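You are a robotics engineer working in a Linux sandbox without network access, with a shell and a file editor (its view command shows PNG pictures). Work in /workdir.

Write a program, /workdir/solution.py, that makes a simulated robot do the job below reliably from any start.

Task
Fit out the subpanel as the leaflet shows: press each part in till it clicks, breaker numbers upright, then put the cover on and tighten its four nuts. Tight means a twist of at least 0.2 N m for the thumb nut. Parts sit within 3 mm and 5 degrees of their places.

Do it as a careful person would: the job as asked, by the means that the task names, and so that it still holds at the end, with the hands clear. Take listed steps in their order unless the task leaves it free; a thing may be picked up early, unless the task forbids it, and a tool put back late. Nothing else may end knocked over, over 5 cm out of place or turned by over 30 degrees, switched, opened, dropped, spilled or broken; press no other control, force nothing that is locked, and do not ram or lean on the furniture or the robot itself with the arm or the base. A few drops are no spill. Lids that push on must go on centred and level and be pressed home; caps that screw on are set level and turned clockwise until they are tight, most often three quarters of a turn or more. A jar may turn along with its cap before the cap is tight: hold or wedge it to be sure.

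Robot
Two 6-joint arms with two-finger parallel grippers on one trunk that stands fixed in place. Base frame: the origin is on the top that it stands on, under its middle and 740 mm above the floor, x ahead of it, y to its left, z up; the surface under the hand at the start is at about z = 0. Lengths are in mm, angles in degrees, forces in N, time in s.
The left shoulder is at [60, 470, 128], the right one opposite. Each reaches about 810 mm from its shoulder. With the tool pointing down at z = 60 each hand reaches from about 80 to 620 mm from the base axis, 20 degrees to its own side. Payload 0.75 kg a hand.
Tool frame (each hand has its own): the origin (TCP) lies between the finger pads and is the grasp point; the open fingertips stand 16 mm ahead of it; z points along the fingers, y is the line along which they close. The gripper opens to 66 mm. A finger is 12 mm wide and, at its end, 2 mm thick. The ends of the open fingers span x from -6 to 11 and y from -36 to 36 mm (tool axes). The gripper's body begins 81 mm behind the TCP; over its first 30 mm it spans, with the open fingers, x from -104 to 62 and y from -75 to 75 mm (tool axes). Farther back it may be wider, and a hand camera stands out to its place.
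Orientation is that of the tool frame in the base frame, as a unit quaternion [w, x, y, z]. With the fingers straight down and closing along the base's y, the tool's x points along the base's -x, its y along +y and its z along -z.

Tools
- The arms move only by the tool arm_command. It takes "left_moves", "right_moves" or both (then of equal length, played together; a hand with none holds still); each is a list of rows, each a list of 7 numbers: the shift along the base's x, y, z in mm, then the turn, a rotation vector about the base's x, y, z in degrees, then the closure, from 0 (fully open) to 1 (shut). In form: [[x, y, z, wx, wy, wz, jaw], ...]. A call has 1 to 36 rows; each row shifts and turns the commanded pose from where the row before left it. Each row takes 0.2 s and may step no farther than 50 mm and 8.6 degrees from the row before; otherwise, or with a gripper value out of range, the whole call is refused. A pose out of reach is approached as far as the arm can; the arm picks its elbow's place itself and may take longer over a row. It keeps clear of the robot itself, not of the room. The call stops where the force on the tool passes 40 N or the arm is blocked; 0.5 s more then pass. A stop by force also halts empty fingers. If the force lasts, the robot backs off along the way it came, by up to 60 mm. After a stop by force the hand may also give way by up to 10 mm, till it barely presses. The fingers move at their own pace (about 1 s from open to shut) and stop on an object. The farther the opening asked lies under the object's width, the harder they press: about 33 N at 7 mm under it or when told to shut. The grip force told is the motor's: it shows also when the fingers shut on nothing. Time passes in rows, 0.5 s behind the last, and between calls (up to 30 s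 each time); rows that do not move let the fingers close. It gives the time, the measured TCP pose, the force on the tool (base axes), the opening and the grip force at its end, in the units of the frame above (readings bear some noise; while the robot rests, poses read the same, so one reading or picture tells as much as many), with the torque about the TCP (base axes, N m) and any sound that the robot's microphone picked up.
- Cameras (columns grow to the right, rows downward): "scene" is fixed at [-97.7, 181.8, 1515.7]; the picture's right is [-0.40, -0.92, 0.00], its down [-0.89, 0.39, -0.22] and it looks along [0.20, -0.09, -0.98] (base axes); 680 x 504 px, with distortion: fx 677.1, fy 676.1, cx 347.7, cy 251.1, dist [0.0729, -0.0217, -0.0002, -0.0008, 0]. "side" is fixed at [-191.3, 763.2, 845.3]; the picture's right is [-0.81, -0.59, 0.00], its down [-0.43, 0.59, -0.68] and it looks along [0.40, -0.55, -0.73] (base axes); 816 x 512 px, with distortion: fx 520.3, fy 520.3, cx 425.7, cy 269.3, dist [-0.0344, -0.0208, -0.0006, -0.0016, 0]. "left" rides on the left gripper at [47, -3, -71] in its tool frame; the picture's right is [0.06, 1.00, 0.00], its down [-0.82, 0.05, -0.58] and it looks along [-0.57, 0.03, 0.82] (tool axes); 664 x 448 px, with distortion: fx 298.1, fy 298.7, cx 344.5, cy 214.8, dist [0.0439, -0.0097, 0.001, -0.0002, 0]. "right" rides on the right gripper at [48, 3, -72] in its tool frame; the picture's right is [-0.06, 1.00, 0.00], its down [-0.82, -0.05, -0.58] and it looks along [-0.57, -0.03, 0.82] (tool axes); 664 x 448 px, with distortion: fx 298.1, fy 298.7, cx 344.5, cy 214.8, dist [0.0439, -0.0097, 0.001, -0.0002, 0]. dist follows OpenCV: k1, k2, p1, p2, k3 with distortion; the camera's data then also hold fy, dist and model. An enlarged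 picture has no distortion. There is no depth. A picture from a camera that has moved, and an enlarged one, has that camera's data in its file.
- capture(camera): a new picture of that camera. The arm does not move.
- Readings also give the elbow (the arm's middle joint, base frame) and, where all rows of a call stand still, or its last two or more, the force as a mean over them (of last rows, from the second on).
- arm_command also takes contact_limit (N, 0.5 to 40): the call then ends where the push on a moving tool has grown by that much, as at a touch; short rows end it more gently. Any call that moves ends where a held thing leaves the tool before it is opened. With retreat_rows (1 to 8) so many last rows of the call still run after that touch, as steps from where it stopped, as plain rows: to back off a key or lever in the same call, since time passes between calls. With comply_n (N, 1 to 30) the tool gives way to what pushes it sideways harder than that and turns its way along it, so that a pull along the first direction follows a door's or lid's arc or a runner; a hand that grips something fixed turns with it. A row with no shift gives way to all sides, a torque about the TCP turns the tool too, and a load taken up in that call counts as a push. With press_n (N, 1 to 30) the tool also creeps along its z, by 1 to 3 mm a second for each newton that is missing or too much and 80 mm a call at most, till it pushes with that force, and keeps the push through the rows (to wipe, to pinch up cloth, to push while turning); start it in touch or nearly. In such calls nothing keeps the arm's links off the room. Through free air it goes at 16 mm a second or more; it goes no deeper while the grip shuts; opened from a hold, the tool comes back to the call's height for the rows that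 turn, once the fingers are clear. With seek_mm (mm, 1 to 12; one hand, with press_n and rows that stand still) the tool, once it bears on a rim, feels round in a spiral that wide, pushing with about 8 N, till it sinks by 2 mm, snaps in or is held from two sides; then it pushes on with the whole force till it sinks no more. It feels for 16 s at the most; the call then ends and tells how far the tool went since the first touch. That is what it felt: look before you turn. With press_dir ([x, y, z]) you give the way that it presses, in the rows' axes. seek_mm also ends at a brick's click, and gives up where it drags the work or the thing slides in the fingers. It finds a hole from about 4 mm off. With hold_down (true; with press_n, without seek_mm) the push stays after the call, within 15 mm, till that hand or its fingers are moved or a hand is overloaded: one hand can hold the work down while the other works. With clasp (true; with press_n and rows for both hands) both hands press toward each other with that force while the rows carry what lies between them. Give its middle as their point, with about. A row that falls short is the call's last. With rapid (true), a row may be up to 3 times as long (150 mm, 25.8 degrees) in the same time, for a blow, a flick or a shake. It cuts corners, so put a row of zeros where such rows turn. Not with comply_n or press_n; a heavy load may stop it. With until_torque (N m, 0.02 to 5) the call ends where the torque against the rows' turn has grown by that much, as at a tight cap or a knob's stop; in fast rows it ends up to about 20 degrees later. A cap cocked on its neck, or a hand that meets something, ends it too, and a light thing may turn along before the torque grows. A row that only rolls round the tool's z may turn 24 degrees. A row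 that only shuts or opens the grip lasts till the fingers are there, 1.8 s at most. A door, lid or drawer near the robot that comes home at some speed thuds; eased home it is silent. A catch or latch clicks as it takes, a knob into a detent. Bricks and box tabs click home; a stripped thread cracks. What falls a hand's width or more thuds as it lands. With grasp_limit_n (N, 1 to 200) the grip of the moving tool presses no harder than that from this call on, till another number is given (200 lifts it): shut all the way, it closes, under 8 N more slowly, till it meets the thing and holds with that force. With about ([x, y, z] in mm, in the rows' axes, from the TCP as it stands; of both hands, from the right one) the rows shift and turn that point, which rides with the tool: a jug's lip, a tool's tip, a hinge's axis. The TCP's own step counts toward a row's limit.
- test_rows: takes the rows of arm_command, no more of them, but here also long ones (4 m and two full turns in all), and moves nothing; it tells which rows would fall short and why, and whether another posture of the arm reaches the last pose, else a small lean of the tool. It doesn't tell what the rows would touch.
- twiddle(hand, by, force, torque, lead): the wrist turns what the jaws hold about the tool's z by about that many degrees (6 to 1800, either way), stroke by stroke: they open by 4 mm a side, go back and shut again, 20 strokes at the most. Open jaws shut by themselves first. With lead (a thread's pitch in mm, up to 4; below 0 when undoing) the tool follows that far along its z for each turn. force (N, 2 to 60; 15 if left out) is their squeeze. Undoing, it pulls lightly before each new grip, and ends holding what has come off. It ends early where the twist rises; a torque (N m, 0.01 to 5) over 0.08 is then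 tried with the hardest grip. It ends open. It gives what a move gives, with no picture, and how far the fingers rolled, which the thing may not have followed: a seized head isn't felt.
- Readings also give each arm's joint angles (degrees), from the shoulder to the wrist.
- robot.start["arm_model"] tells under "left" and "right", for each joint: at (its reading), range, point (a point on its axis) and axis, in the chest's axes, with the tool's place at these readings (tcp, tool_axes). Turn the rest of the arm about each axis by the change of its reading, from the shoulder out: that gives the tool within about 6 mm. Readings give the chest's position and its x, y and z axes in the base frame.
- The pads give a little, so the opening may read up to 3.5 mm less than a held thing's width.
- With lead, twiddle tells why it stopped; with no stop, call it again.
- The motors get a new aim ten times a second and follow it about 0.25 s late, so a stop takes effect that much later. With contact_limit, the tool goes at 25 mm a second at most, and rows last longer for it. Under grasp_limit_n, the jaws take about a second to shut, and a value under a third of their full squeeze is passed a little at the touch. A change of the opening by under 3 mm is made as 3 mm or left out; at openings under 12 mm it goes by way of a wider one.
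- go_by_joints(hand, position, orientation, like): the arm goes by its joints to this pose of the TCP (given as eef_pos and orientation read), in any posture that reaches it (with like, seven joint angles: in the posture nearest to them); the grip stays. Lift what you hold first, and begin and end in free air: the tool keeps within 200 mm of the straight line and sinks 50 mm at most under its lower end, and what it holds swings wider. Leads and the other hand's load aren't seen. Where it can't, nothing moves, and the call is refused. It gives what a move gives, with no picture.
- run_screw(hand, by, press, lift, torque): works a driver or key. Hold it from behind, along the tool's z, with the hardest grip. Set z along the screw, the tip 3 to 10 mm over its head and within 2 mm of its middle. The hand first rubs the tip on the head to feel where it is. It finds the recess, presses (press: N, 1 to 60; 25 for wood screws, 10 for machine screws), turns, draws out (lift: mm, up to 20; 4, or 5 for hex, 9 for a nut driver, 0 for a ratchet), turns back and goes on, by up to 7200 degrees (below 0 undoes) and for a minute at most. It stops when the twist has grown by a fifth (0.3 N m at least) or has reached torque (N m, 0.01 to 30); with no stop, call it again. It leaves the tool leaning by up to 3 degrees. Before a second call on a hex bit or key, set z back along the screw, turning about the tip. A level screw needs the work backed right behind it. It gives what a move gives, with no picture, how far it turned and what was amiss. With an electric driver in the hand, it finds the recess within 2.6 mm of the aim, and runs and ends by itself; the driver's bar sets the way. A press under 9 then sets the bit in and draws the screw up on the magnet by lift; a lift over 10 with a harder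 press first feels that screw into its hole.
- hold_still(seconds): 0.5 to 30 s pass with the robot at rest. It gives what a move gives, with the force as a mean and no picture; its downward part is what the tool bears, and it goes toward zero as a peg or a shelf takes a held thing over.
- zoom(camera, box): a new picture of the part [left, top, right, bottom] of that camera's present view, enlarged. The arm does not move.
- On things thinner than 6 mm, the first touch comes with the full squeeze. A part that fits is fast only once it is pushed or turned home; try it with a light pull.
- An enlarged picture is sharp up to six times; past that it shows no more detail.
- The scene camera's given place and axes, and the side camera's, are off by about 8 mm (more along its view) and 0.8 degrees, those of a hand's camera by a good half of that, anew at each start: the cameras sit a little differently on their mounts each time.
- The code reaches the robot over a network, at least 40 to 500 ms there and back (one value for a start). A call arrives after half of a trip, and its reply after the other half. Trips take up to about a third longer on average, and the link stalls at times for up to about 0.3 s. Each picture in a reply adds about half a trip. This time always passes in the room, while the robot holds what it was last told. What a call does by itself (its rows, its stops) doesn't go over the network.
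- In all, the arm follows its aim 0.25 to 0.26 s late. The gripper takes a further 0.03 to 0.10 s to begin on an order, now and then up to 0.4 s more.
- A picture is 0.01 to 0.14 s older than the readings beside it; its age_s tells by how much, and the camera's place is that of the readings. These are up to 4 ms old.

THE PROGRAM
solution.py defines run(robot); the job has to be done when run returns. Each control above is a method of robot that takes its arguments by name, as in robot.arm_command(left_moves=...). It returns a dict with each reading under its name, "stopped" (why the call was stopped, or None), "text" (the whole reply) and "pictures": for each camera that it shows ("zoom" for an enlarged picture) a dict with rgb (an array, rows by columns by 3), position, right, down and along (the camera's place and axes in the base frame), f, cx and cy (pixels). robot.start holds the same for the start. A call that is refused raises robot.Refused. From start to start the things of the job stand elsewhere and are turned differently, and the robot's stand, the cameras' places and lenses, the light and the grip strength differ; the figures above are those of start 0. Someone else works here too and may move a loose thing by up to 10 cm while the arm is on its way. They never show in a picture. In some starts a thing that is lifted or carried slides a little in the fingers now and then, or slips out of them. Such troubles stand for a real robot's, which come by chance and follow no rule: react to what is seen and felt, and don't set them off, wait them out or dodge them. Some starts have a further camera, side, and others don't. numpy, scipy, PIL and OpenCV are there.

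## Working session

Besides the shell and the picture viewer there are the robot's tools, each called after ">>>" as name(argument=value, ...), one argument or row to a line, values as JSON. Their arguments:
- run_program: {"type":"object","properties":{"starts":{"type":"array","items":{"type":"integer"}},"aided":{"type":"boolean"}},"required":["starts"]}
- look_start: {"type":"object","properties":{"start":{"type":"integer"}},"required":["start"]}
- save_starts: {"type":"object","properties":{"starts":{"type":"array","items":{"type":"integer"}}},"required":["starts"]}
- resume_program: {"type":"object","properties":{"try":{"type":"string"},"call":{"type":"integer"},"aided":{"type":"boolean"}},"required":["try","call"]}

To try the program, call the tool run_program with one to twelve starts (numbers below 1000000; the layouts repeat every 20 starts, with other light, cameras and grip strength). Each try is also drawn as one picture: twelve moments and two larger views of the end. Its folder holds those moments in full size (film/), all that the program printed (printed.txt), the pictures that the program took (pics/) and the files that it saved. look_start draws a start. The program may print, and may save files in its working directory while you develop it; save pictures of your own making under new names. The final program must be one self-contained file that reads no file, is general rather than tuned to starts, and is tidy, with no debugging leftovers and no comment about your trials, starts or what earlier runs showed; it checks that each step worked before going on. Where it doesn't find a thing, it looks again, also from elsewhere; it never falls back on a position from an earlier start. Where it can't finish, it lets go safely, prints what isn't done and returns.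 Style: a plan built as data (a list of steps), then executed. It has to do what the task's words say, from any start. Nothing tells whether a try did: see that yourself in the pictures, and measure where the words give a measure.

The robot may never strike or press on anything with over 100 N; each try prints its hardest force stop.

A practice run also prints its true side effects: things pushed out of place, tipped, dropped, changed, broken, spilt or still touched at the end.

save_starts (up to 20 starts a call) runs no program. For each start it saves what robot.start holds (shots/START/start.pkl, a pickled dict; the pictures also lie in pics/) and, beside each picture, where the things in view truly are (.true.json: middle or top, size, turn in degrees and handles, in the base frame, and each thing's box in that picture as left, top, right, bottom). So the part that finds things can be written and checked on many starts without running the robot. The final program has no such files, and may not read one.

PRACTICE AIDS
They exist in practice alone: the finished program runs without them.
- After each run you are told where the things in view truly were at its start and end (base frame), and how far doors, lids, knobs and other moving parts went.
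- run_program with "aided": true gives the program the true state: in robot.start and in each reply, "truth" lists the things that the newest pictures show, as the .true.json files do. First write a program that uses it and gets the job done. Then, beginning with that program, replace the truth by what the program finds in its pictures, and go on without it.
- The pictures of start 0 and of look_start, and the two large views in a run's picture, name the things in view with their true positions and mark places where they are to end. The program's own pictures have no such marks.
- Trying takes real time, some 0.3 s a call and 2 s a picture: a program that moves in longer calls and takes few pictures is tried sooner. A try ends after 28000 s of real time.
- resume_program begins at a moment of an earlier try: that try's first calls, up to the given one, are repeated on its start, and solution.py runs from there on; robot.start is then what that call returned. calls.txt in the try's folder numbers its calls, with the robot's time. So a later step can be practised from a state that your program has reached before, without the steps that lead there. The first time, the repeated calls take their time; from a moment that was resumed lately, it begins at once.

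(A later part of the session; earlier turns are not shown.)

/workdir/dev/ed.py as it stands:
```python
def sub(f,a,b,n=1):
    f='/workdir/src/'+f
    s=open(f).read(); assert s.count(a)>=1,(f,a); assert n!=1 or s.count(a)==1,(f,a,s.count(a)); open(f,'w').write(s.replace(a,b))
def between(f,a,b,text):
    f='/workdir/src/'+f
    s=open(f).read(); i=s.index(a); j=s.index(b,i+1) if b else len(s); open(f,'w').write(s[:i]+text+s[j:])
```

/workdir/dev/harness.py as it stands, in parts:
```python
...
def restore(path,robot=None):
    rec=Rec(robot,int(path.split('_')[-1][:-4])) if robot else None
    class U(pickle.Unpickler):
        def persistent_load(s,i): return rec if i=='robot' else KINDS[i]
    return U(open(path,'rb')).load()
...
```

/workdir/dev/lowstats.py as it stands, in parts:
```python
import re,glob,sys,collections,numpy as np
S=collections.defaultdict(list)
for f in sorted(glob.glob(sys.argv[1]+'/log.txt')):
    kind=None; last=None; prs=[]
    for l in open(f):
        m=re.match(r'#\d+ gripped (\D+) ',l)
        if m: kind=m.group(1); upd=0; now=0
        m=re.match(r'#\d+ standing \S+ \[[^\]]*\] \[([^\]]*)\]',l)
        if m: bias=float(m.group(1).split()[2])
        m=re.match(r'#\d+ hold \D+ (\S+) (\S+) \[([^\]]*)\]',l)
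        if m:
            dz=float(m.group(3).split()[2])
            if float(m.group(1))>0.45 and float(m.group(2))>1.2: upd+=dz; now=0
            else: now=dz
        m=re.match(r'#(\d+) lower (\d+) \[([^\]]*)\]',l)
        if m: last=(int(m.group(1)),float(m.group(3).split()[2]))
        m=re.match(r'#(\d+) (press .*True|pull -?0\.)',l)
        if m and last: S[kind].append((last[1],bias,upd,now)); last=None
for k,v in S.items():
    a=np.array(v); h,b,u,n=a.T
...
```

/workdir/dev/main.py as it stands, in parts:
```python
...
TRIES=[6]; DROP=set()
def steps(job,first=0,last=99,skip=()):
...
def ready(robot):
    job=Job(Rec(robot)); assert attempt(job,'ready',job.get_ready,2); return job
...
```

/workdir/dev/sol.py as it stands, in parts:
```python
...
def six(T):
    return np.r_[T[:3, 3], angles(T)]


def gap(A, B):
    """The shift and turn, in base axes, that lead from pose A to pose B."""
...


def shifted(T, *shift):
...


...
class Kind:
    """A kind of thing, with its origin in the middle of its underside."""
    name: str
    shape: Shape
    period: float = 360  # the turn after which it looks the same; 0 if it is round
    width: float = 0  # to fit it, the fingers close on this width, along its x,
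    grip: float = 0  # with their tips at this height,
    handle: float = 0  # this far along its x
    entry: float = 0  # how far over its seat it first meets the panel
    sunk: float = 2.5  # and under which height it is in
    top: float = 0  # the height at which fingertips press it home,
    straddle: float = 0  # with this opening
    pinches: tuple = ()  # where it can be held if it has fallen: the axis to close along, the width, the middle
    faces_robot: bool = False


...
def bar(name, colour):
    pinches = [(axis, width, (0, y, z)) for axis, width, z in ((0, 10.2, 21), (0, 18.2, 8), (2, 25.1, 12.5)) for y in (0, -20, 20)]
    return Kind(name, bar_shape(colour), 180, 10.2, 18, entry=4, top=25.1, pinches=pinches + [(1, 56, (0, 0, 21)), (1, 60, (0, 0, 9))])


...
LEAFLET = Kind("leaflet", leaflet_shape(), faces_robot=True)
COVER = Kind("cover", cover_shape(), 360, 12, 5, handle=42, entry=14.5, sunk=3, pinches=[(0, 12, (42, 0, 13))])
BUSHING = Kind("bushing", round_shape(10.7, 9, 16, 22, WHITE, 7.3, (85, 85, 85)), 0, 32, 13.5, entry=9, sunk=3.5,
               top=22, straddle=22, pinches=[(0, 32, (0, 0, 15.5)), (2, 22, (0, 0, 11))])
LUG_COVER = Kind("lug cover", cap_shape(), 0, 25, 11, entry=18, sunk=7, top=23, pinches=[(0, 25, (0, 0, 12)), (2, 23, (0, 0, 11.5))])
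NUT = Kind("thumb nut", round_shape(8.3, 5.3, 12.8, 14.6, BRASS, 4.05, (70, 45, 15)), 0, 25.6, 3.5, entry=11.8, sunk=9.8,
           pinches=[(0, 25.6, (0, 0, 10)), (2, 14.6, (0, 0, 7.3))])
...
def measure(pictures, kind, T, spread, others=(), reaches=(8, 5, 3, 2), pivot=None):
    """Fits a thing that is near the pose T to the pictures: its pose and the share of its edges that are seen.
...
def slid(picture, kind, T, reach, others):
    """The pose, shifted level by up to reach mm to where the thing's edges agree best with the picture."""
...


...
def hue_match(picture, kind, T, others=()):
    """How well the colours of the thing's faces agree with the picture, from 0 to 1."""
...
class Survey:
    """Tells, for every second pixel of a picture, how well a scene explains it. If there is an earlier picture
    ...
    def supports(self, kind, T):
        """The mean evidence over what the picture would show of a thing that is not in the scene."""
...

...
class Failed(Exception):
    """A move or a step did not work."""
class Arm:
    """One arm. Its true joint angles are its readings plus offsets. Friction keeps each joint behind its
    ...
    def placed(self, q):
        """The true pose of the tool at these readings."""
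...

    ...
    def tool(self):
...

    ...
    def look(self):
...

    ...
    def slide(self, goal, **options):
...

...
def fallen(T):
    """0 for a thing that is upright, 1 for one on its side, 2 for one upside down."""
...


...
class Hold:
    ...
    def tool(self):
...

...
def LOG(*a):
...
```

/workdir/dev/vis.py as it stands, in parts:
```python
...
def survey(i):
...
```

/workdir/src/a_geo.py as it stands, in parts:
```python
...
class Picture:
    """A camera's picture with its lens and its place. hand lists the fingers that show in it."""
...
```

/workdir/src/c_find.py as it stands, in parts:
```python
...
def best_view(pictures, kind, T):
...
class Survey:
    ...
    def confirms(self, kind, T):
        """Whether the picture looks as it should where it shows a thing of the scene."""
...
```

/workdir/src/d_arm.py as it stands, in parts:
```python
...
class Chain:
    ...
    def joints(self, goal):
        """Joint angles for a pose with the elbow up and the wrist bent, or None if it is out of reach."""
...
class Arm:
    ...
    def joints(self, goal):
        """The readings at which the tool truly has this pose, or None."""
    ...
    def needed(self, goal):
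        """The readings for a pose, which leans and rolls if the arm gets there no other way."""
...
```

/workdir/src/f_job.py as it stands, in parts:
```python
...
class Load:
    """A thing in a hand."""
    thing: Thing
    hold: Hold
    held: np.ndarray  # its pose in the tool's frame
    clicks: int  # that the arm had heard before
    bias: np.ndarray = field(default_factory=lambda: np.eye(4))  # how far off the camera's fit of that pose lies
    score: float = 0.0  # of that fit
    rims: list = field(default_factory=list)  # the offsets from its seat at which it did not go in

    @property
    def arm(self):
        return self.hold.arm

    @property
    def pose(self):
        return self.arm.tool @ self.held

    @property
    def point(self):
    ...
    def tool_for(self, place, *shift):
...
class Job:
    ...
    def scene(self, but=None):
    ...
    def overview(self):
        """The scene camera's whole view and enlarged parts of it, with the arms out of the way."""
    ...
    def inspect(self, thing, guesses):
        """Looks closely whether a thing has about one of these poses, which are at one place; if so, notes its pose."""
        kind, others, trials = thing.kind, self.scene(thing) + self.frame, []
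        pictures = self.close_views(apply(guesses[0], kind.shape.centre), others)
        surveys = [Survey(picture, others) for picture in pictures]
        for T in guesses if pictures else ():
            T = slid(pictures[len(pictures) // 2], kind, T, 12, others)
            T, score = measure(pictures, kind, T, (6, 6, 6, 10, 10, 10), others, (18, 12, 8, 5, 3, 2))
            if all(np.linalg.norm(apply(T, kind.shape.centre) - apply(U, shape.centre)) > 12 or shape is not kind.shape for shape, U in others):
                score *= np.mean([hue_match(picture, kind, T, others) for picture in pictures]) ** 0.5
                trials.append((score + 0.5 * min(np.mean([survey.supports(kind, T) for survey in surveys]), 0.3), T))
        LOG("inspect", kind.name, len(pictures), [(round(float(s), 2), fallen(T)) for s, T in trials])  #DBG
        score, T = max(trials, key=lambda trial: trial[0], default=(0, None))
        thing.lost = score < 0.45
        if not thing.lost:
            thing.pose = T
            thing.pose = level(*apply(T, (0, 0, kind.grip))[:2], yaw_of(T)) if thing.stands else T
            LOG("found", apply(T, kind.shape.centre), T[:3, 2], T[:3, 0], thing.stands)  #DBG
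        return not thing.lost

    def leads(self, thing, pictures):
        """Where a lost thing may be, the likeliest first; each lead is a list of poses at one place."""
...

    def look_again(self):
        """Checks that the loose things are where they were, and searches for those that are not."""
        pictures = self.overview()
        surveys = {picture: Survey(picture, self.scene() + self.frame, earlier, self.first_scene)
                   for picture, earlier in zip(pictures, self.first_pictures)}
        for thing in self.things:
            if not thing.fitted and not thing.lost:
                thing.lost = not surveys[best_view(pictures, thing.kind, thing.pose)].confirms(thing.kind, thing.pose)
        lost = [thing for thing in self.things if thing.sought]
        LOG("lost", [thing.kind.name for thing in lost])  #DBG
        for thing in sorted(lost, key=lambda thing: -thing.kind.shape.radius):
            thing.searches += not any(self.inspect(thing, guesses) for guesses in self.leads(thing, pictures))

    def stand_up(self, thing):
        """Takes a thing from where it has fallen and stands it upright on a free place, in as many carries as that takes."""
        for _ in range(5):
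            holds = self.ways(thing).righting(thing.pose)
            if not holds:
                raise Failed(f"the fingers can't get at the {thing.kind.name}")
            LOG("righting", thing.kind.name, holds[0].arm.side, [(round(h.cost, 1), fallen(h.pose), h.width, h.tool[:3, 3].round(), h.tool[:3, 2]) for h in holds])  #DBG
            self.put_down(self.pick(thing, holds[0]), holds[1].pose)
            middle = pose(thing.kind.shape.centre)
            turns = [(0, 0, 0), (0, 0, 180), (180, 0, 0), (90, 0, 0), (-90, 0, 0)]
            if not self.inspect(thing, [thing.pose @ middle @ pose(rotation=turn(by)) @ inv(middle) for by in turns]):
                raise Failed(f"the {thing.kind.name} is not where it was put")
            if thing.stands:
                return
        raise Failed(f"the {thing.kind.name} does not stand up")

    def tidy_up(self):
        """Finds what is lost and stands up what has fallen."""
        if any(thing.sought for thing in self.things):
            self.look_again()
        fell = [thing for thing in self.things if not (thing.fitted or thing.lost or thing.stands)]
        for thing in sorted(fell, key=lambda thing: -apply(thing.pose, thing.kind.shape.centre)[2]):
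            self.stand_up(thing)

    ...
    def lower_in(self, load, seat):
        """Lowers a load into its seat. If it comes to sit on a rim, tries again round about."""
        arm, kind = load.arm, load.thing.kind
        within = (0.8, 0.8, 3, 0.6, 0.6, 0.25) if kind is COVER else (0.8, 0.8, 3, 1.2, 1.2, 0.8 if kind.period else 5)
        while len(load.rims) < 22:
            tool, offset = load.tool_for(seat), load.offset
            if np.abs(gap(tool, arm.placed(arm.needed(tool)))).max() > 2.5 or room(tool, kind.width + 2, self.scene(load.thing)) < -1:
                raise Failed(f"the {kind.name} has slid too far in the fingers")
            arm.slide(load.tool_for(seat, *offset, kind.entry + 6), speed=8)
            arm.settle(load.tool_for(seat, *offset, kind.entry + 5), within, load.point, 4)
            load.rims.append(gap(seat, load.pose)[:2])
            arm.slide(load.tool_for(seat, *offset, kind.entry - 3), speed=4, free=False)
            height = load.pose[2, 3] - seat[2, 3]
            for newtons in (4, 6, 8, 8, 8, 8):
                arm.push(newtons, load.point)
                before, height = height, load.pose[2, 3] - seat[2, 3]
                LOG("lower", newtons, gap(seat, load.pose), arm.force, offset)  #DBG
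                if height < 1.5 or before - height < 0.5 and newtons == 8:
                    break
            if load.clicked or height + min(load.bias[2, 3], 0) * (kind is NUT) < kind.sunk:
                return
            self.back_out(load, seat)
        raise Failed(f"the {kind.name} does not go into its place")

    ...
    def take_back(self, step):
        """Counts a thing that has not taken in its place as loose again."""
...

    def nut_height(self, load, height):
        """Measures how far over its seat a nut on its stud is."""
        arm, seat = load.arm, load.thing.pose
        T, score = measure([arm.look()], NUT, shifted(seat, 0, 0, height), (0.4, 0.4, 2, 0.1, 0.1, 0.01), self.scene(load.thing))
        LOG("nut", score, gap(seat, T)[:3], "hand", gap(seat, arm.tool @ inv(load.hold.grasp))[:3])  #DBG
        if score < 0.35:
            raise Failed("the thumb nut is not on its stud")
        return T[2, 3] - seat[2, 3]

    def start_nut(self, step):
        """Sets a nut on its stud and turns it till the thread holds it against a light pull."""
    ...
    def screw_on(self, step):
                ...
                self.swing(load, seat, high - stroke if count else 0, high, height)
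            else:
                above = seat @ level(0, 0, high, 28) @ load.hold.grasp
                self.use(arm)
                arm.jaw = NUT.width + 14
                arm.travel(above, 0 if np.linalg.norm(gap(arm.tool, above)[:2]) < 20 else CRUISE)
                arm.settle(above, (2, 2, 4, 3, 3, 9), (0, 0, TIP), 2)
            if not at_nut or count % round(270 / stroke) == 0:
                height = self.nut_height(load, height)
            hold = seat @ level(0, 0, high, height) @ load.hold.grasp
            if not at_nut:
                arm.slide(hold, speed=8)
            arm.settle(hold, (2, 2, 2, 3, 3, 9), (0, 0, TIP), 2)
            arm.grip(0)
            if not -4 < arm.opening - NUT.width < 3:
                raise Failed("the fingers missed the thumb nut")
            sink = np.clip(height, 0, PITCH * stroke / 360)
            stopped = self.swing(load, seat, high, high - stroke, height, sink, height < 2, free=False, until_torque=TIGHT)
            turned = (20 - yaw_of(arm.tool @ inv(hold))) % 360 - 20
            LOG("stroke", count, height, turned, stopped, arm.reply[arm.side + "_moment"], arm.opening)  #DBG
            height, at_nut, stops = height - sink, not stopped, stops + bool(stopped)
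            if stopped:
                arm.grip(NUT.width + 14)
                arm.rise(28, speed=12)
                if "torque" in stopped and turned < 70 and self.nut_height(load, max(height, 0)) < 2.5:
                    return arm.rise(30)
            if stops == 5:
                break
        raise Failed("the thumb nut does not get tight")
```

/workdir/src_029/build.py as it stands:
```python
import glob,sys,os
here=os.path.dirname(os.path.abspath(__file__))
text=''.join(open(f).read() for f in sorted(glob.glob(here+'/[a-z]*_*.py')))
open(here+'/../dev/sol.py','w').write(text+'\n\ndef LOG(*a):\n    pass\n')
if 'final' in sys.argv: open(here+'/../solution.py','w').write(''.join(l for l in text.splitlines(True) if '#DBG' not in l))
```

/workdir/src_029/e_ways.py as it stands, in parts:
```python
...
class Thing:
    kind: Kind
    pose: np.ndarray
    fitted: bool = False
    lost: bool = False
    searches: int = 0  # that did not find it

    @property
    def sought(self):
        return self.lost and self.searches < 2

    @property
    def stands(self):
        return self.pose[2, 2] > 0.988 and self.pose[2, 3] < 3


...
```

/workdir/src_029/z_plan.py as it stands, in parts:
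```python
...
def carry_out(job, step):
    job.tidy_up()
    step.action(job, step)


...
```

```bash
cd /workdir && python - <<'E'
import sys; sys.path.insert(0,'dev')
from ed import *
sub('f_job.py','''            load.rims.append(gap(seat, load.pose)[:2])
            arm.slide(load.tool_for(seat, *offset, kind.entry - 3), speed=4, free=False)
''','''            above = gap(seat, load.pose)[:2]
            arm.slide(load.tool_for(seat, *offset, kind.entry - 3), speed=4, free=False)
''')
sub('f_job.py','''height + min(load.bias[2, 3], 0) * (kind is NUT) < kind.sunk:
                return
''','''height + min(load.bias[2, 3], 0) < kind.sunk:
                return
            load.rims.append(above)
''')
sub('b_models.py','sunk: float = 2.5','sunk: float = 3.5')
sub('b_models.py','entry=4, top=25.1','entry=4, sunk=2.6, top=25.1')
sub('b_models.py','entry=14.5, sunk=3,','entry=14.5,')
sub('b_models.py','entry=9, sunk=3.5,','entry=9,')
sub('b_models.py','sunk=9.8','sunk=10.1')
sub('f_job.py','''    def nut_height(self, load, height):
        """Measures how far over its seat a nut on its stud is."""
        arm, seat = load.arm, load.thing.pose
        T, score = measure([arm.look()], NUT, shifted(seat, 0, 0, height), (0.4, 0.4, 2, 0.1, 0.1, 0.01), self.scene(load.thing))
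''','''    def nut_height(self, step):
        """Measures how far over its seat a nut on its stud is."""
        load = self.placed[step]
        arm, seat, picture, others = load.arm, load.thing.pose, load.arm.look(), self.scene(load.thing)
        T, score = max((measure([picture], NUT, shifted(seat, 0, 0, height), (0.4, 0.4, 2, 0.1, 0.1, 0.01), others)
                        for height in (0.5, 3.5, 6.5)), key=lambda trial: trial[1])
''')
sub('f_job.py','''        if score < 0.35:
            raise Failed("the thumb nut is not on its stud")
''','''        if score < 0.35:
            if arm.tool[2, 3] > (seat @ load.hold.grasp)[2, 3] + 20:
                self.take_back(step)
            raise Failed("the thumb nut does not show on its stud")
''')
sub('f_job.py','height = self.nut_height(load, height)','height = self.nut_height(step)')
sub('f_job.py','self.nut_height(load, max(height, 0))','self.nut_height(step)')
sub('f_job.py','''                score *= np.mean([hue_match(picture, kind, T, others) for picture in pictures]) ** 0.5
                trials.append((score + 0.5 * min(np.mean([survey.supports(kind, T) for survey in surveys]), 0.3), T))
        LOG("inspect", kind.name, len(pictures), [(round(float(s), 2), fallen(T)) for s, T in trials])  #DBG
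        score, T = max(trials, key=lambda trial: trial[0], default=(0, None))
        thing.lost = score < 0.45
''','''                hue = np.mean([hue_match(picture, kind, T, others) for picture in pictures])
                trials.append((score * hue ** 0.5 + 0.5 * min(np.mean([survey.supports(kind, T) for survey in surveys]), 0.3), score, T))
        LOG("inspect", kind.name, len(pictures), [(round(float(m), 2), round(float(s), 2), fallen(T)) for m, s, T in trials])  #DBG
        merit, score, T = max(trials, key=lambda trial: trial[0], default=(0, 0, None))
        thing.lost = merit < 0.45 and score < 0.7
''')
E
python src/build.py; cat > /tmp/v.py <<'E'
import sys; sys.path.insert(0,'dev')
from harness import *
from sol import *
for n in (471,483):
    kind,guesses,others,pics,T,ok=restore(f'runs/029_start31/insp_{n}.pkl')
    for T in guesses[:2]:
        T = slid(pics[len(pics) // 2], kind, T, 12, others)
        T, score = measure(pics, kind, T, (6, 6, 6, 10, 10, 10), others, (18, 12, 8, 5, 3, 2))
        print(n,six(T).round(1),round(score,2),np.array([hue_match(p,kind,T,others) for p in pics]),np.array([Survey(p,others).supports(kind,T) for p in pics]))
E
python /tmp/v.py; python - <<'E'
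import sys; sys.path.insert(0,'/workdir/dev')
from harness import *
from sol import *
l=Load(None,None,None,0)
for i in range(11):
    o=l.offset; print(o,end=' '); l.rims+= [o,o+(.3,.3)]
E
```

```text
471 [314.8 420.5   0.9  -0.3   0.2   6.3] 0.85 [0.86 0.9  0.87] [0.51 0.55 0.5 ]
471 [ 304.5  419.4    1.4    0.4   -0.6 -173.8] 0.47 [0.72 0.75 0.74] [0.31 0.38 0.32]
483 [314.9 420.6   0.6  -0.3   0.1   6.3] 0.93 [0.89 0.9  0.89] [0.51 0.53 0.48]
483 [ 304.7  419.7    1.    -0.2   -0.7 -173.7] 0.49 [0.7  0.74 0.75] [0.3  0.4  0.29]
[0. 0.] [-1.  -0.5] [ 1.25 -0.75] [-0.25  1.5 ] [-0.25 -1.75] [-1.75  0.75] [1.5 1. ] [-1.75 -1.25] [ 1.25 -2.  ] [0.75 2.25] [2.5 0. ] 
```

```bash
cd /workdir && python - <<'E'
import sys; sys.path.insert(0,'dev')
from ed import *
between('e_ways.py','    searches: int','    @property\n    def stands','''    sought: bool = False  # in vain

''')
between('f_job.py','    def look_again(','    def stand_up(','''    def look_again(self, needed):
        """Checks that the loose things are where they were, and searches for those that are not: once at least,
        and each time for the kind that is needed."""
        pictures = self.overview()
        surveys = {picture: Survey(picture, self.scene() + self.frame, earlier, self.first_scene)
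                   for picture, earlier in zip(pictures, self.first_pictures)}
        for thing in self.things:
            if not thing.fitted and not thing.lost:
                thing.lost = not surveys[best_view(pictures, thing.kind, thing.pose)].confirms(thing.kind, thing.pose)
        LOG("lost", [thing.kind.name for thing in self.wanted(needed)])  #DBG
        for thing in sorted(self.wanted(needed), key=lambda thing: -thing.kind.shape.radius):
            thing.sought = not any(self.inspect(thing, guesses) for guesses in self.leads(thing, pictures))

    def wanted(self, needed):
        return [thing for thing in self.things if thing.lost and (thing.kind is needed or not thing.sought)]

''')
between('f_job.py','    def tidy_up(','        for thing in sorted(fell','''    def tidy_up(self, needed):
        """Finds what is lost and stands up what has fallen. The cover is taken as it lies."""
        if self.wanted(needed):
            self.look_again(needed)
        fell = [thing for thing in self.things if not (thing.fitted or thing.lost or thing.stands or thing.kind is COVER)]
''')
sub('z_plan.py','job.tidy_up()','job.tidy_up(step.kind)')
E
python src/build.py; cat dev/stub_drops.py solution.py
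cat > solution.py <<'E'
import sys; sys.path.insert(0,'/workdir/dev')
import main
def run(robot):
    main.TRIES[0]=5; main.DROP.update((14,15,16))
    main.steps(main.ready(robot),14,17)
E
```

```text
import sys; sys.path.insert(0,'/workdir/dev')
import main
def run(robot):
    main.TRIES[0]=4
    main.DROP.update(range(19))
    main.fresh(robot,10,skip=(2,))
import sys; sys.path.insert(0,'/workdir/dev')
import main
def run(robot):
    main.TRIES[0]=5
    main.fresh(robot)
```

>>> run_program(
  starts=[40,41,42,43,44,45,46,47],
)

```text
start 40: the program ran to its end; ended at 893 s after 439 calls; force stops 1, the hardest at 44 N; side effects: none; picture: runs/030_start40/film.png
truly, at the start (base frame, mm): panel cover middle [297.0, 490.0, 13.0], turned -90.0 degrees; cable bushing middle [503.0, -80.0, 11.0], turned -121.0 degrees; cable bushing middle [361.0, -99.0, 11.0], turned -86.0 degrees; cable bushing middle [444.0, -204.0, 11.0], turned -82.0 degrees; neutral bar middle [180.0, -375.0, 13.0], turned 20.0 degrees; ground bar middle [294.0, -378.0, 13.0], turned -28.0 degrees; lug cover middle [497.0, -261.0, 12.0], turned -84.0 degrees; lug cover middle [439.0, -294.0, 12.0], turned -85.0 degrees; double breaker middle [318.0, -277.0, 35.0], turned -88.0 degrees; red breaker middle [94.0, -226.0, 35.0], turned -56.0 degrees; blue breaker middle [331.0, -182.0, 35.0], turned -100.0 degrees; yellow breaker middle [154.0, -110.0, 35.0], turned -84.0 degrees; red breaker middle [209.0, -271.0, 35.0], turned -71.0 degrees; red breaker middle [195.0, -182.0, 35.0], turned -119.0 degrees; blue breaker middle [282.0, -114.0, 35.0], turned -90.0 degrees; thumb nut middle [459.0, 332.0, 8.0], turned -85.0 degrees
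truly, at the end (base frame, mm): panel cover middle [290.0, 101.0, 81.0], turned -90.0 degrees; cable bushing middle [503.0, -80.0, 11.0], turned -121.0 degrees; cable bushing middle [361.0, -99.0, 11.0], turned -86.0 degrees; cable bushing middle [444.0, -204.0, 11.0], turned -82.0 degrees; neutral bar middle [180.0, -375.0, 13.0], turned 20.0 degrees; ground bar middle [294.0, -378.0, 13.0], turned -28.0 degrees; lug cover middle [497.0, -261.0, 12.0], turned -84.0 degrees; lug cover middle [439.0, -294.0, 12.0], turned -85.0 degrees; double breaker middle [318.0, -277.0, 35.0], turned -88.0 degrees; red breaker middle [94.0, -226.0, 35.0], turned -56.0 degrees; blue breaker middle [331.0, -182.0, 35.0], turned -100.0 degrees; yellow breaker middle [154.0, -110.0, 35.0], turned -84.0 degrees; red breaker middle [209.0, -271.0, 35.0], turned -71.0 degrees; red breaker middle [195.0, -182.0, 35.0], turned -119.0 degrees; blue breaker middle [282.0, -114.0, 35.0], turned -90.0 degrees; thumb nut middle [186.0, 234.0, 78.0], turned -133.0 degrees
cover: dropped on purpose
thumb nut 1: dropped on purpose
thumb nut 2: dropped on purpose
thumb nut 2: something lies where the thumb nut was to be put
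DONE

start 41: the program ran to its end; ended at 2893 s after 793 calls; force stops 0; side effects: none; picture: runs/030_start41/film.png
truly, at the start (base frame, mm): panel cover middle [262.0, 230.0, 13.0], turned -113.0 degrees; cable bushing middle [505.0, -328.0, 11.0], turned -85.0 degrees; cable bushing middle [508.0, -384.0, 11.0], turned -105.0 degrees; cable bushing middle [506.0, -480.0, 11.0], turned -95.0 degrees; neutral bar middle [254.0, -615.0, 13.0], turned -35.0 degrees; ground bar middle [346.0, -613.0, 13.0], turned -23.0 degrees; lug cover middle [554.0, -539.0, 12.0], turned -82.0 degrees; lug cover middle [554.0, -597.0, 12.0], turned -119.0 degrees; double breaker middle [360.0, -515.0, 35.0], turned -101.0 degrees; red breaker middle [231.0, -538.0, 35.0], turned -85.0 degrees; blue breaker middle [384.0, -428.0, 35.0], turned -97.0 degrees; yellow breaker middle [195.0, -364.0, 35.0], turned -80.0 degrees; red breaker middle [232.0, -465.0, 35.0], turned -81.0 degrees; red breaker middle [275.0, -416.0, 35.0], turned -91.0 degrees; blue breaker middle [346.0, -366.0, 35.0], turned -87.0 degrees; thumb nut middle [521.0, 18.0, 8.0], turned -65.0 degrees
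truly, at the end (base frame, mm): panel cover middle [308.0, 45.0, 69.0], turned -97.0 degrees; cable bushing middle [505.0, -328.0, 11.0], turned -85.0 degrees; cable bushing middle [508.0, -384.0, 11.0], turned -105.0 degrees; cable bushing middle [506.0, -480.0, 11.0], turned -95.0 degrees; neutral bar middle [254.0, -615.0, 13.0], turned -35.0 degrees; ground bar middle [346.0, -613.0, 13.0], turned -23.0 degrees; lug cover middle [554.0, -539.0, 12.0], turned -82.0 degrees; lug cover middle [554.0, -597.0, 12.0], turned -119.0 degrees; double breaker middle [360.0, -515.0, 35.0], turned -101.0 degrees; red breaker middle [231.0, -538.0, 35.0], turned -85.0 degrees; blue breaker middle [384.0, -428.0, 35.0], turned -97.0 degrees; yellow breaker middle [195.0, -364.0, 35.0], turned -80.0 degrees; red breaker middle [232.0, -465.0, 35.0], turned -81.0 degrees; red breaker middle [275.0, -416.0, 35.0], turned -91.0 degrees; blue breaker middle [346.0, -366.0, 35.0], turned -87.0 degrees; thumb nut middle [521.0, 18.0, 8.0], turned -65.0 degrees
cover: dropped on purpose
cover: no cover in sight
cover: no cover in sight
cover: no cover in sight
cover: no cover in sight
GAVE UP cover

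start 42: the program ran to its end; ended at 565 s after 289 calls; force stops 0; side effects: none; picture: runs/030_start42/film.png
truly, at the start (base frame, mm): panel cover middle [315.0, 423.0, 13.0], turned -99.0 degrees; cable bushing middle [529.0, -115.0, 11.0], turned -126.0 degrees; cable bushing middle [515.0, -184.0, 11.0], turned -110.0 degrees; cable bushing middle [454.0, -180.0, 11.0], turned -58.0 degrees; neutral bar middle [281.0, -435.0, 13.0], turned -25.0 degrees; ground bar middle [362.0, -395.0, 13.0], turned 8.0 degrees; lug cover middle [574.0, -268.0, 12.0], turned -94.0 degrees; lug cover middle [588.0, -331.0, 12.0], turned -119.0 degrees; double breaker middle [375.0, -311.0, 35.0], turned -75.0 degrees; red breaker middle [207.0, -336.0, 35.0], turned -84.0 degrees; blue breaker middle [371.0, -212.0, 35.0], turned -94.0 degrees; yellow breaker middle [169.0, -140.0, 35.0], turned -88.0 degrees; red breaker middle [176.0, -288.0, 35.0], turned -94.0 degrees; red breaker middle [179.0, -201.0, 35.0], turned -111.0 degrees; blue breaker middle [328.0, -164.0, 35.0], turned -96.0 degrees; thumb nut middle [540.0, 234.0, 8.0], turned -110.0 degrees
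truly, at the end (base frame, mm): panel cover middle [339.0, 51.0, 81.0], turned -90.0 degrees; cable bushing middle [529.0, -115.0, 11.0], turned -126.0 degrees; cable bushing middle [515.0, -184.0, 11.0], turned -110.0 degrees; cable bushing middle [454.0, -180.0, 11.0], turned -58.0 degrees; neutral bar middle [281.0, -435.0, 13.0], turned -25.0 degrees; ground bar middle [362.0, -395.0, 13.0], turned 8.0 degrees; lug cover middle [574.0, -268.0, 12.0], turned -94.0 degrees; lug cover middle [588.0, -331.0, 12.0], turned -119.0 degrees; double breaker middle [375.0, -311.0, 35.0], turned -75.0 degrees; red breaker middle [207.0, -336.0, 35.0], turned -84.0 degrees; blue breaker middle [371.0, -212.0, 35.0], turned -94.0 degrees; yellow breaker middle [169.0, -140.0, 35.0], turned -88.0 degrees; red breaker middle [176.0, -288.0, 35.0], turned -94.0 degrees; red breaker middle [179.0, -201.0, 35.0], turned -111.0 degrees; blue breaker middle [328.0, -164.0, 35.0], turned -96.0 degrees; thumb nut middle [540.0, 234.0, 8.0], turned -110.0 degrees
cover: dropped on purpose
thumb nut 1: dropped on purpose
thumb nut 2: dropped on purpose
thumb nut 2: the fingers can't get at the thumb nut
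thumb nut 2: the fingers can't get at the thumb nut
thumb nut 2: the fingers can't get at the thumb nut
thumb nut 2: the fingers can't get at the thumb nut
GAVE UP thumb nut 2

start 43: the program ran to its end; ended at 805 s after 362 calls; force stops 0; side effects: none; picture: runs/030_start43/film.png
truly, at the start (base frame, mm): panel cover middle [326.0, 488.0, 13.0], turned -96.0 degrees; cable bushing middle [533.0, -53.0, 11.0], turned -86.0 degrees; cable bushing middle [523.0, -178.0, 11.0], turned -107.0 degrees; cable bushing middle [465.0, -191.0, 11.0], turned -81.0 degrees; neutral bar middle [349.0, -390.0, 13.0], turned -35.0 degrees; ground bar middle [278.0, -312.0, 13.0], turned 8.0 degrees; lug cover middle [593.0, -239.0, 12.0], turned -59.0 degrees; lug cover middle [561.0, -293.0, 12.0], turned -111.0 degrees; double breaker middle [379.0, -252.0, 35.0], turned -104.0 degrees; red breaker middle [129.0, -241.0, 35.0], turned -96.0 degrees; blue breaker middle [385.0, -173.0, 35.0], turned -84.0 degrees; yellow breaker middle [136.0, 0.0, 35.0], turned -88.0 degrees; red breaker middle [271.0, -91.0, 35.0], turned -91.0 degrees; red breaker middle [261.0, -176.0, 35.0], turned -75.0 degrees; blue breaker middle [377.0, -113.0, 35.0], turned -86.0 degrees; thumb nut middle [542.0, 312.0, 8.0], turned -90.0 degrees
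truly, at the end (base frame, mm): panel cover middle [340.0, 101.0, 81.0], turned -90.0 degrees; cable bushing middle [533.0, -53.0, 11.0], turned -86.0 degrees; cable bushing middle [523.0, -178.0, 11.0], turned -107.0 degrees; cable bushing middle [465.0, -191.0, 11.0], turned -81.0 degrees; neutral bar middle [349.0, -390.0, 13.0], turned -35.0 degrees; ground bar middle [278.0, -312.0, 13.0], turned 8.0 degrees; lug cover middle [593.0, -239.0, 12.0], turned -59.0 degrees; lug cover middle [561.0, -293.0, 12.0], turned -111.0 degrees; double breaker middle [379.0, -252.0, 35.0], turned -104.0 degrees; red breaker middle [129.0, -241.0, 35.0], turned -96.0 degrees; blue breaker middle [385.0, -173.0, 35.0], turned -84.0 degrees; yellow breaker middle [136.0, 0.0, 35.0], turned -88.0 degrees; red breaker middle [271.0, -96.0, 35.0], turned -94.0 degrees; red breaker middle [261.0, -176.0, 35.0], turned -75.0 degrees; blue breaker middle [377.0, -113.0, 35.0], turned -86.0 degrees; thumb nut middle [236.0, 234.0, 78.0], turned -130.0 degrees
cover: dropped on purpose
thumb nut 1: dropped on purpose
thumb nut 2: the fingers missed the thumb nut
thumb nut 2: the thumb nut is not where it was
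thumb nut 2: dropped on purpose
thumb nut 2: the fingers can't get at the thumb nut
thumb nut 2: the fingers can't get at the thumb nut
GAVE UP thumb nut 2

start 44: the program ran to its end; ended at 516 s after 219 calls; force stops 0; side effects: none; picture: runs/030_start44/film.png
truly, at the start (base frame, mm): panel cover middle [283.0, 459.0, 13.0], turned -92.0 degrees; cable bushing middle [411.0, -95.0, 11.0], turned -90.0 degrees; cable bushing middle [344.0, -210.0, 11.0], turned -91.0 degrees; cable bushing middle [408.0, -149.0, 11.0], turned -71.0 degrees; neutral bar middle [190.0, -320.0, 13.0], turned 19.0 degrees; ground bar middle [274.0, -382.0, 13.0], turned 10.0 degrees; lug cover middle [433.0, -309.0, 12.0], turned -68.0 degrees; lug cover middle [483.0, -354.0, 12.0], turned -78.0 degrees; double breaker middle [312.0, -275.0, 35.0], turned -88.0 degrees; red breaker middle [112.0, -163.0, 35.0], turned -62.0 degrees; blue breaker middle [325.0, -157.0, 35.0], turned -100.0 degrees; yellow breaker middle [213.0, -117.0, 35.0], turned -94.0 degrees; red breaker middle [203.0, -265.0, 35.0], turned -92.0 degrees; red breaker middle [214.0, -211.0, 35.0], turned -82.0 degrees; blue breaker middle [310.0, -101.0, 35.0], turned -80.0 degrees; thumb nut middle [526.0, 320.0, 8.0], turned -58.0 degrees
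truly, at the end (base frame, mm): panel cover middle [289.0, 101.0, 81.0], turned -90.0 degrees; cable bushing middle [411.0, -95.0, 11.0], turned -90.0 degrees; cable bushing middle [344.0, -210.0, 11.0], turned -91.0 degrees; cable bushing middle [408.0, -149.0, 11.0], turned -71.0 degrees; neutral bar middle [190.0, -320.0, 13.0], turned 19.0 degrees; ground bar middle [274.0, -382.0, 13.0], turned 10.0 degrees; lug cover middle [433.0, -309.0, 12.0], turned -68.0 degrees; lug cover middle [483.0, -354.0, 12.0], turned -78.0 degrees; double breaker middle [312.0, -275.0, 35.0], turned -88.0 degrees; red breaker middle [112.0, -163.0, 35.0], turned -62.0 degrees; blue breaker middle [325.0, -157.0, 35.0], turned -100.0 degrees; yellow breaker middle [213.0, -117.0, 35.0], turned -94.0 degrees; red breaker middle [203.0, -265.0, 35.0], turned -92.0 degrees; red breaker middle [214.0, -211.0, 35.0], turned -82.0 degrees; blue breaker middle [310.0, -101.0, 35.0], turned -80.0 degrees; thumb nut middle [526.0, 320.0, 8.0], turned -58.0 degrees
cover: dropped on purpose
thumb nut 1: dropped on purpose
thumb nut 1: the thumb nut does not show on its stud
thumb nut 1: the thumb nut does not show on its stud
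thumb nut 1: the thumb nut does not show on its stud
thumb nut 1: the thumb nut does not show on its stud
GAVE UP thumb nut 1

start 45: the program ran to its end; ended at 1035 s after 447 calls; force stops 0; side effects: none; picture: runs/030_start45/film.png
truly, at the start (base frame, mm): panel cover middle [304.0, 477.0, 13.0], turned -85.0 degrees; cable bushing middle [467.0, -95.0, 11.0], turned -76.0 degrees; cable bushing middle [474.0, -149.0, 11.0], turned -74.0 degrees; cable bushing middle [480.0, -242.0, 11.0], turned -107.0 degrees; neutral bar middle [187.0, -340.0, 13.0], turned 29.0 degrees; ground bar middle [293.0, -381.0, 13.0], turned -18.0 degrees; lug cover middle [402.0, -326.0, 12.0], turned -72.0 degrees; lug cover middle [542.0, -332.0, 12.0], turned -120.0 degrees; double breaker middle [368.0, -254.0, 35.0], turned -98.0 degrees; red breaker middle [230.0, -278.0, 35.0], turned -88.0 degrees; blue breaker middle [370.0, -162.0, 35.0], turned -75.0 degrees; yellow breaker middle [146.0, -20.0, 35.0], turned -100.0 degrees; red breaker middle [270.0, -221.0, 35.0], turned -86.0 degrees; red breaker middle [205.0, -82.0, 35.0], turned -110.0 degrees; blue breaker middle [334.0, -99.0, 35.0], turned -89.0 degrees; thumb nut middle [546.0, 316.0, 8.0], turned -70.0 degrees
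truly, at the end (base frame, mm): panel cover middle [339.0, 101.0, 81.0], turned -90.0 degrees; cable bushing middle [467.0, -95.0, 11.0], turned -76.0 degrees; cable bushing middle [474.0, -149.0, 11.0], turned -74.0 degrees; cable bushing middle [480.0, -242.0, 11.0], turned -107.0 degrees; neutral bar middle [187.0, -340.0, 13.0], turned 29.0 degrees; ground bar middle [293.0, -381.0, 13.0], turned -18.0 degrees; lug cover middle [402.0, -326.0, 12.0], turned -72.0 degrees; lug cover middle [542.0, -332.0, 12.0], turned -120.0 degrees; double breaker middle [368.0, -254.0, 35.0], turned -98.0 degrees; red breaker middle [230.0, -278.0, 35.0], turned -88.0 degrees; blue breaker middle [370.0, -162.0, 35.0], turned -75.0 degrees; yellow breaker middle [146.0, -20.0, 35.0], turned -100.0 degrees; red breaker middle [270.0, -221.0, 35.0], turned -86.0 degrees; red breaker middle [205.0, -82.0, 35.0], turned -110.0 degrees; blue breaker middle [334.0, -99.0, 35.0], turned -89.0 degrees; thumb nut middle [546.0, 316.0, 8.0], turned -70.0 degrees
cover: dropped on purpose
thumb nut 1: dropped on purpose
thumb nut 2: the thumb nut is not where it was
thumb nut 2: dropped on purpose
DONE

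start 46: the program ran to its end; ended at 1883 s after 532 calls; force stops 0; side effects: none; picture: runs/030_start46/film.png
truly, at the start (base frame, mm): panel cover middle [313.0, 403.0, 13.0], turned -86.0 degrees; cable bushing middle [462.0, -156.0, 11.0], turned -119.0 degrees; cable bushing middle [447.0, -219.0, 11.0], turned -84.0 degrees; cable bushing middle [447.0, -273.0, 11.0], turned -82.0 degrees; neutral bar middle [229.0, -289.0, 13.0], turned -6.0 degrees; ground bar middle [252.0, -360.0, 13.0], turned -22.0 degrees; lug cover middle [572.0, -354.0, 12.0], turned -66.0 degrees; lug cover middle [513.0, -337.0, 12.0], turned -117.0 degrees; double breaker middle [366.0, -295.0, 35.0], turned -105.0 degrees; red breaker middle [148.0, -338.0, 35.0], turned -80.0 degrees; blue breaker middle [373.0, -221.0, 35.0], turned -108.0 degrees; yellow breaker middle [254.0, -164.0, 35.0], turned -108.0 degrees; red breaker middle [147.0, -224.0, 35.0], turned -67.0 degrees; red breaker middle [249.0, -242.0, 35.0], turned -98.0 degrees; blue breaker middle [383.0, -167.0, 35.0], turned -92.0 degrees; thumb nut middle [493.0, 270.0, 8.0], turned -78.0 degrees
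truly, at the end (base frame, mm): panel cover middle [313.0, 403.0, 13.0], turned -86.0 degrees; cable bushing middle [462.0, -156.0, 11.0], turned -119.0 degrees; cable bushing middle [447.0, -219.0, 11.0], turned -84.0 degrees; cable bushing middle [447.0, -273.0, 11.0], turned -82.0 degrees; neutral bar middle [229.0, -289.0, 13.0], turned -6.0 degrees; ground bar middle [252.0, -360.0, 13.0], turned -22.0 degrees; lug cover middle [572.0, -354.0, 12.0], turned -66.0 degrees; lug cover middle [513.0, -337.0, 12.0], turned -117.0 degrees; double breaker middle [366.0, -295.0, 35.0], turned -105.0 degrees; red breaker middle [148.0, -338.0, 35.0], turned -80.0 degrees; blue breaker middle [373.0, -221.0, 35.0], turned -108.0 degrees; yellow breaker middle [254.0, -164.0, 35.0], turned -108.0 degrees; red breaker middle [147.0, -224.0, 35.0], turned -67.0 degrees; red breaker middle [249.0, -242.0, 35.0], turned -98.0 degrees; blue breaker middle [383.0, -167.0, 35.0], turned -92.0 degrees; thumb nut middle [493.0, 270.0, 8.0], turned -78.0 degrees
cover: the fingers can't get at the neutral bar
cover: the fingers can't get at the neutral bar
cover: the fingers can't get at the neutral bar
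cover: the fingers can't get at the neutral bar
cover: the fingers can't get at the neutral bar
GAVE UP cover

start 47: the program ran to its end; ended at 646 s after 296 calls; force stops 0; side effects: none; picture: runs/030_start47/film.png
truly, at the start (base frame, mm): panel cover middle [298.0, 431.0, 13.0], turned -105.0 degrees; cable bushing middle [462.0, -160.0, 11.0], turned -93.0 degrees; cable bushing middle [490.0, -242.0, 11.0], turned -86.0 degrees; cable bushing middle [483.0, -296.0, 11.0], turned -75.0 degrees; neutral bar middle [208.0, -370.0, 13.0], turned 3.0 degrees; ground bar middle [358.0, -369.0, 13.0], turned -16.0 degrees; lug cover middle [466.0, -347.0, 12.0], turned -111.0 degrees; lug cover middle [552.0, -369.0, 12.0], turned -66.0 degrees; double breaker middle [361.0, -283.0, 35.0], turned -78.0 degrees; red breaker middle [251.0, -326.0, 35.0], turned -93.0 degrees; blue breaker middle [365.0, -218.0, 35.0], turned -90.0 degrees; yellow breaker middle [270.0, -159.0, 35.0], turned -106.0 degrees; red breaker middle [178.0, -268.0, 35.0], turned -92.0 degrees; red breaker middle [227.0, -216.0, 35.0], turned -97.0 degrees; blue breaker middle [381.0, -147.0, 35.0], turned -91.0 degrees; thumb nut middle [521.0, 225.0, 8.0], turned -107.0 degrees
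truly, at the end (base frame, mm): panel cover middle [339.0, 51.0, 81.0], turned -90.0 degrees; cable bushing middle [462.0, -160.0, 11.0], turned -93.0 degrees; cable bushing middle [490.0, -242.0, 11.0], turned -86.0 degrees; cable bushing middle [483.0, -296.0, 11.0], turned -75.0 degrees; neutral bar middle [208.0, -370.0, 13.0], turned 3.0 degrees; ground bar middle [358.0, -369.0, 13.0], turned -16.0 degrees; lug cover middle [466.0, -347.0, 12.0], turned -111.0 degrees; lug cover middle [552.0, -369.0, 12.0], turned -66.0 degrees; double breaker middle [361.0, -283.0, 35.0], turned -78.0 degrees; red breaker middle [251.0, -326.0, 35.0], turned -93.0 degrees; blue breaker middle [365.0, -218.0, 35.0], turned -90.0 degrees; yellow breaker middle [270.0, -159.0, 35.0], turned -106.0 degrees; red breaker middle [178.0, -268.0, 35.0], turned -92.0 degrees; red breaker middle [227.0, -216.0, 35.0], turned -97.0 degrees; blue breaker middle [381.0, -147.0, 35.0], turned -91.0 degrees; thumb nut middle [521.0, 225.0, 8.0], turned -107.0 degrees
cover: dropped on purpose
thumb nut 1: dropped on purpose
thumb nut 2: dropped on purpose
thumb nut 2: the fingers missed the thumb nut
thumb nut 2: the fingers can't get at the thumb nut
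thumb nut 2: the fingers can't get at the thumb nut
thumb nut 2: the fingers can't get at the thumb nut
GAVE UP thumb nut 2
```

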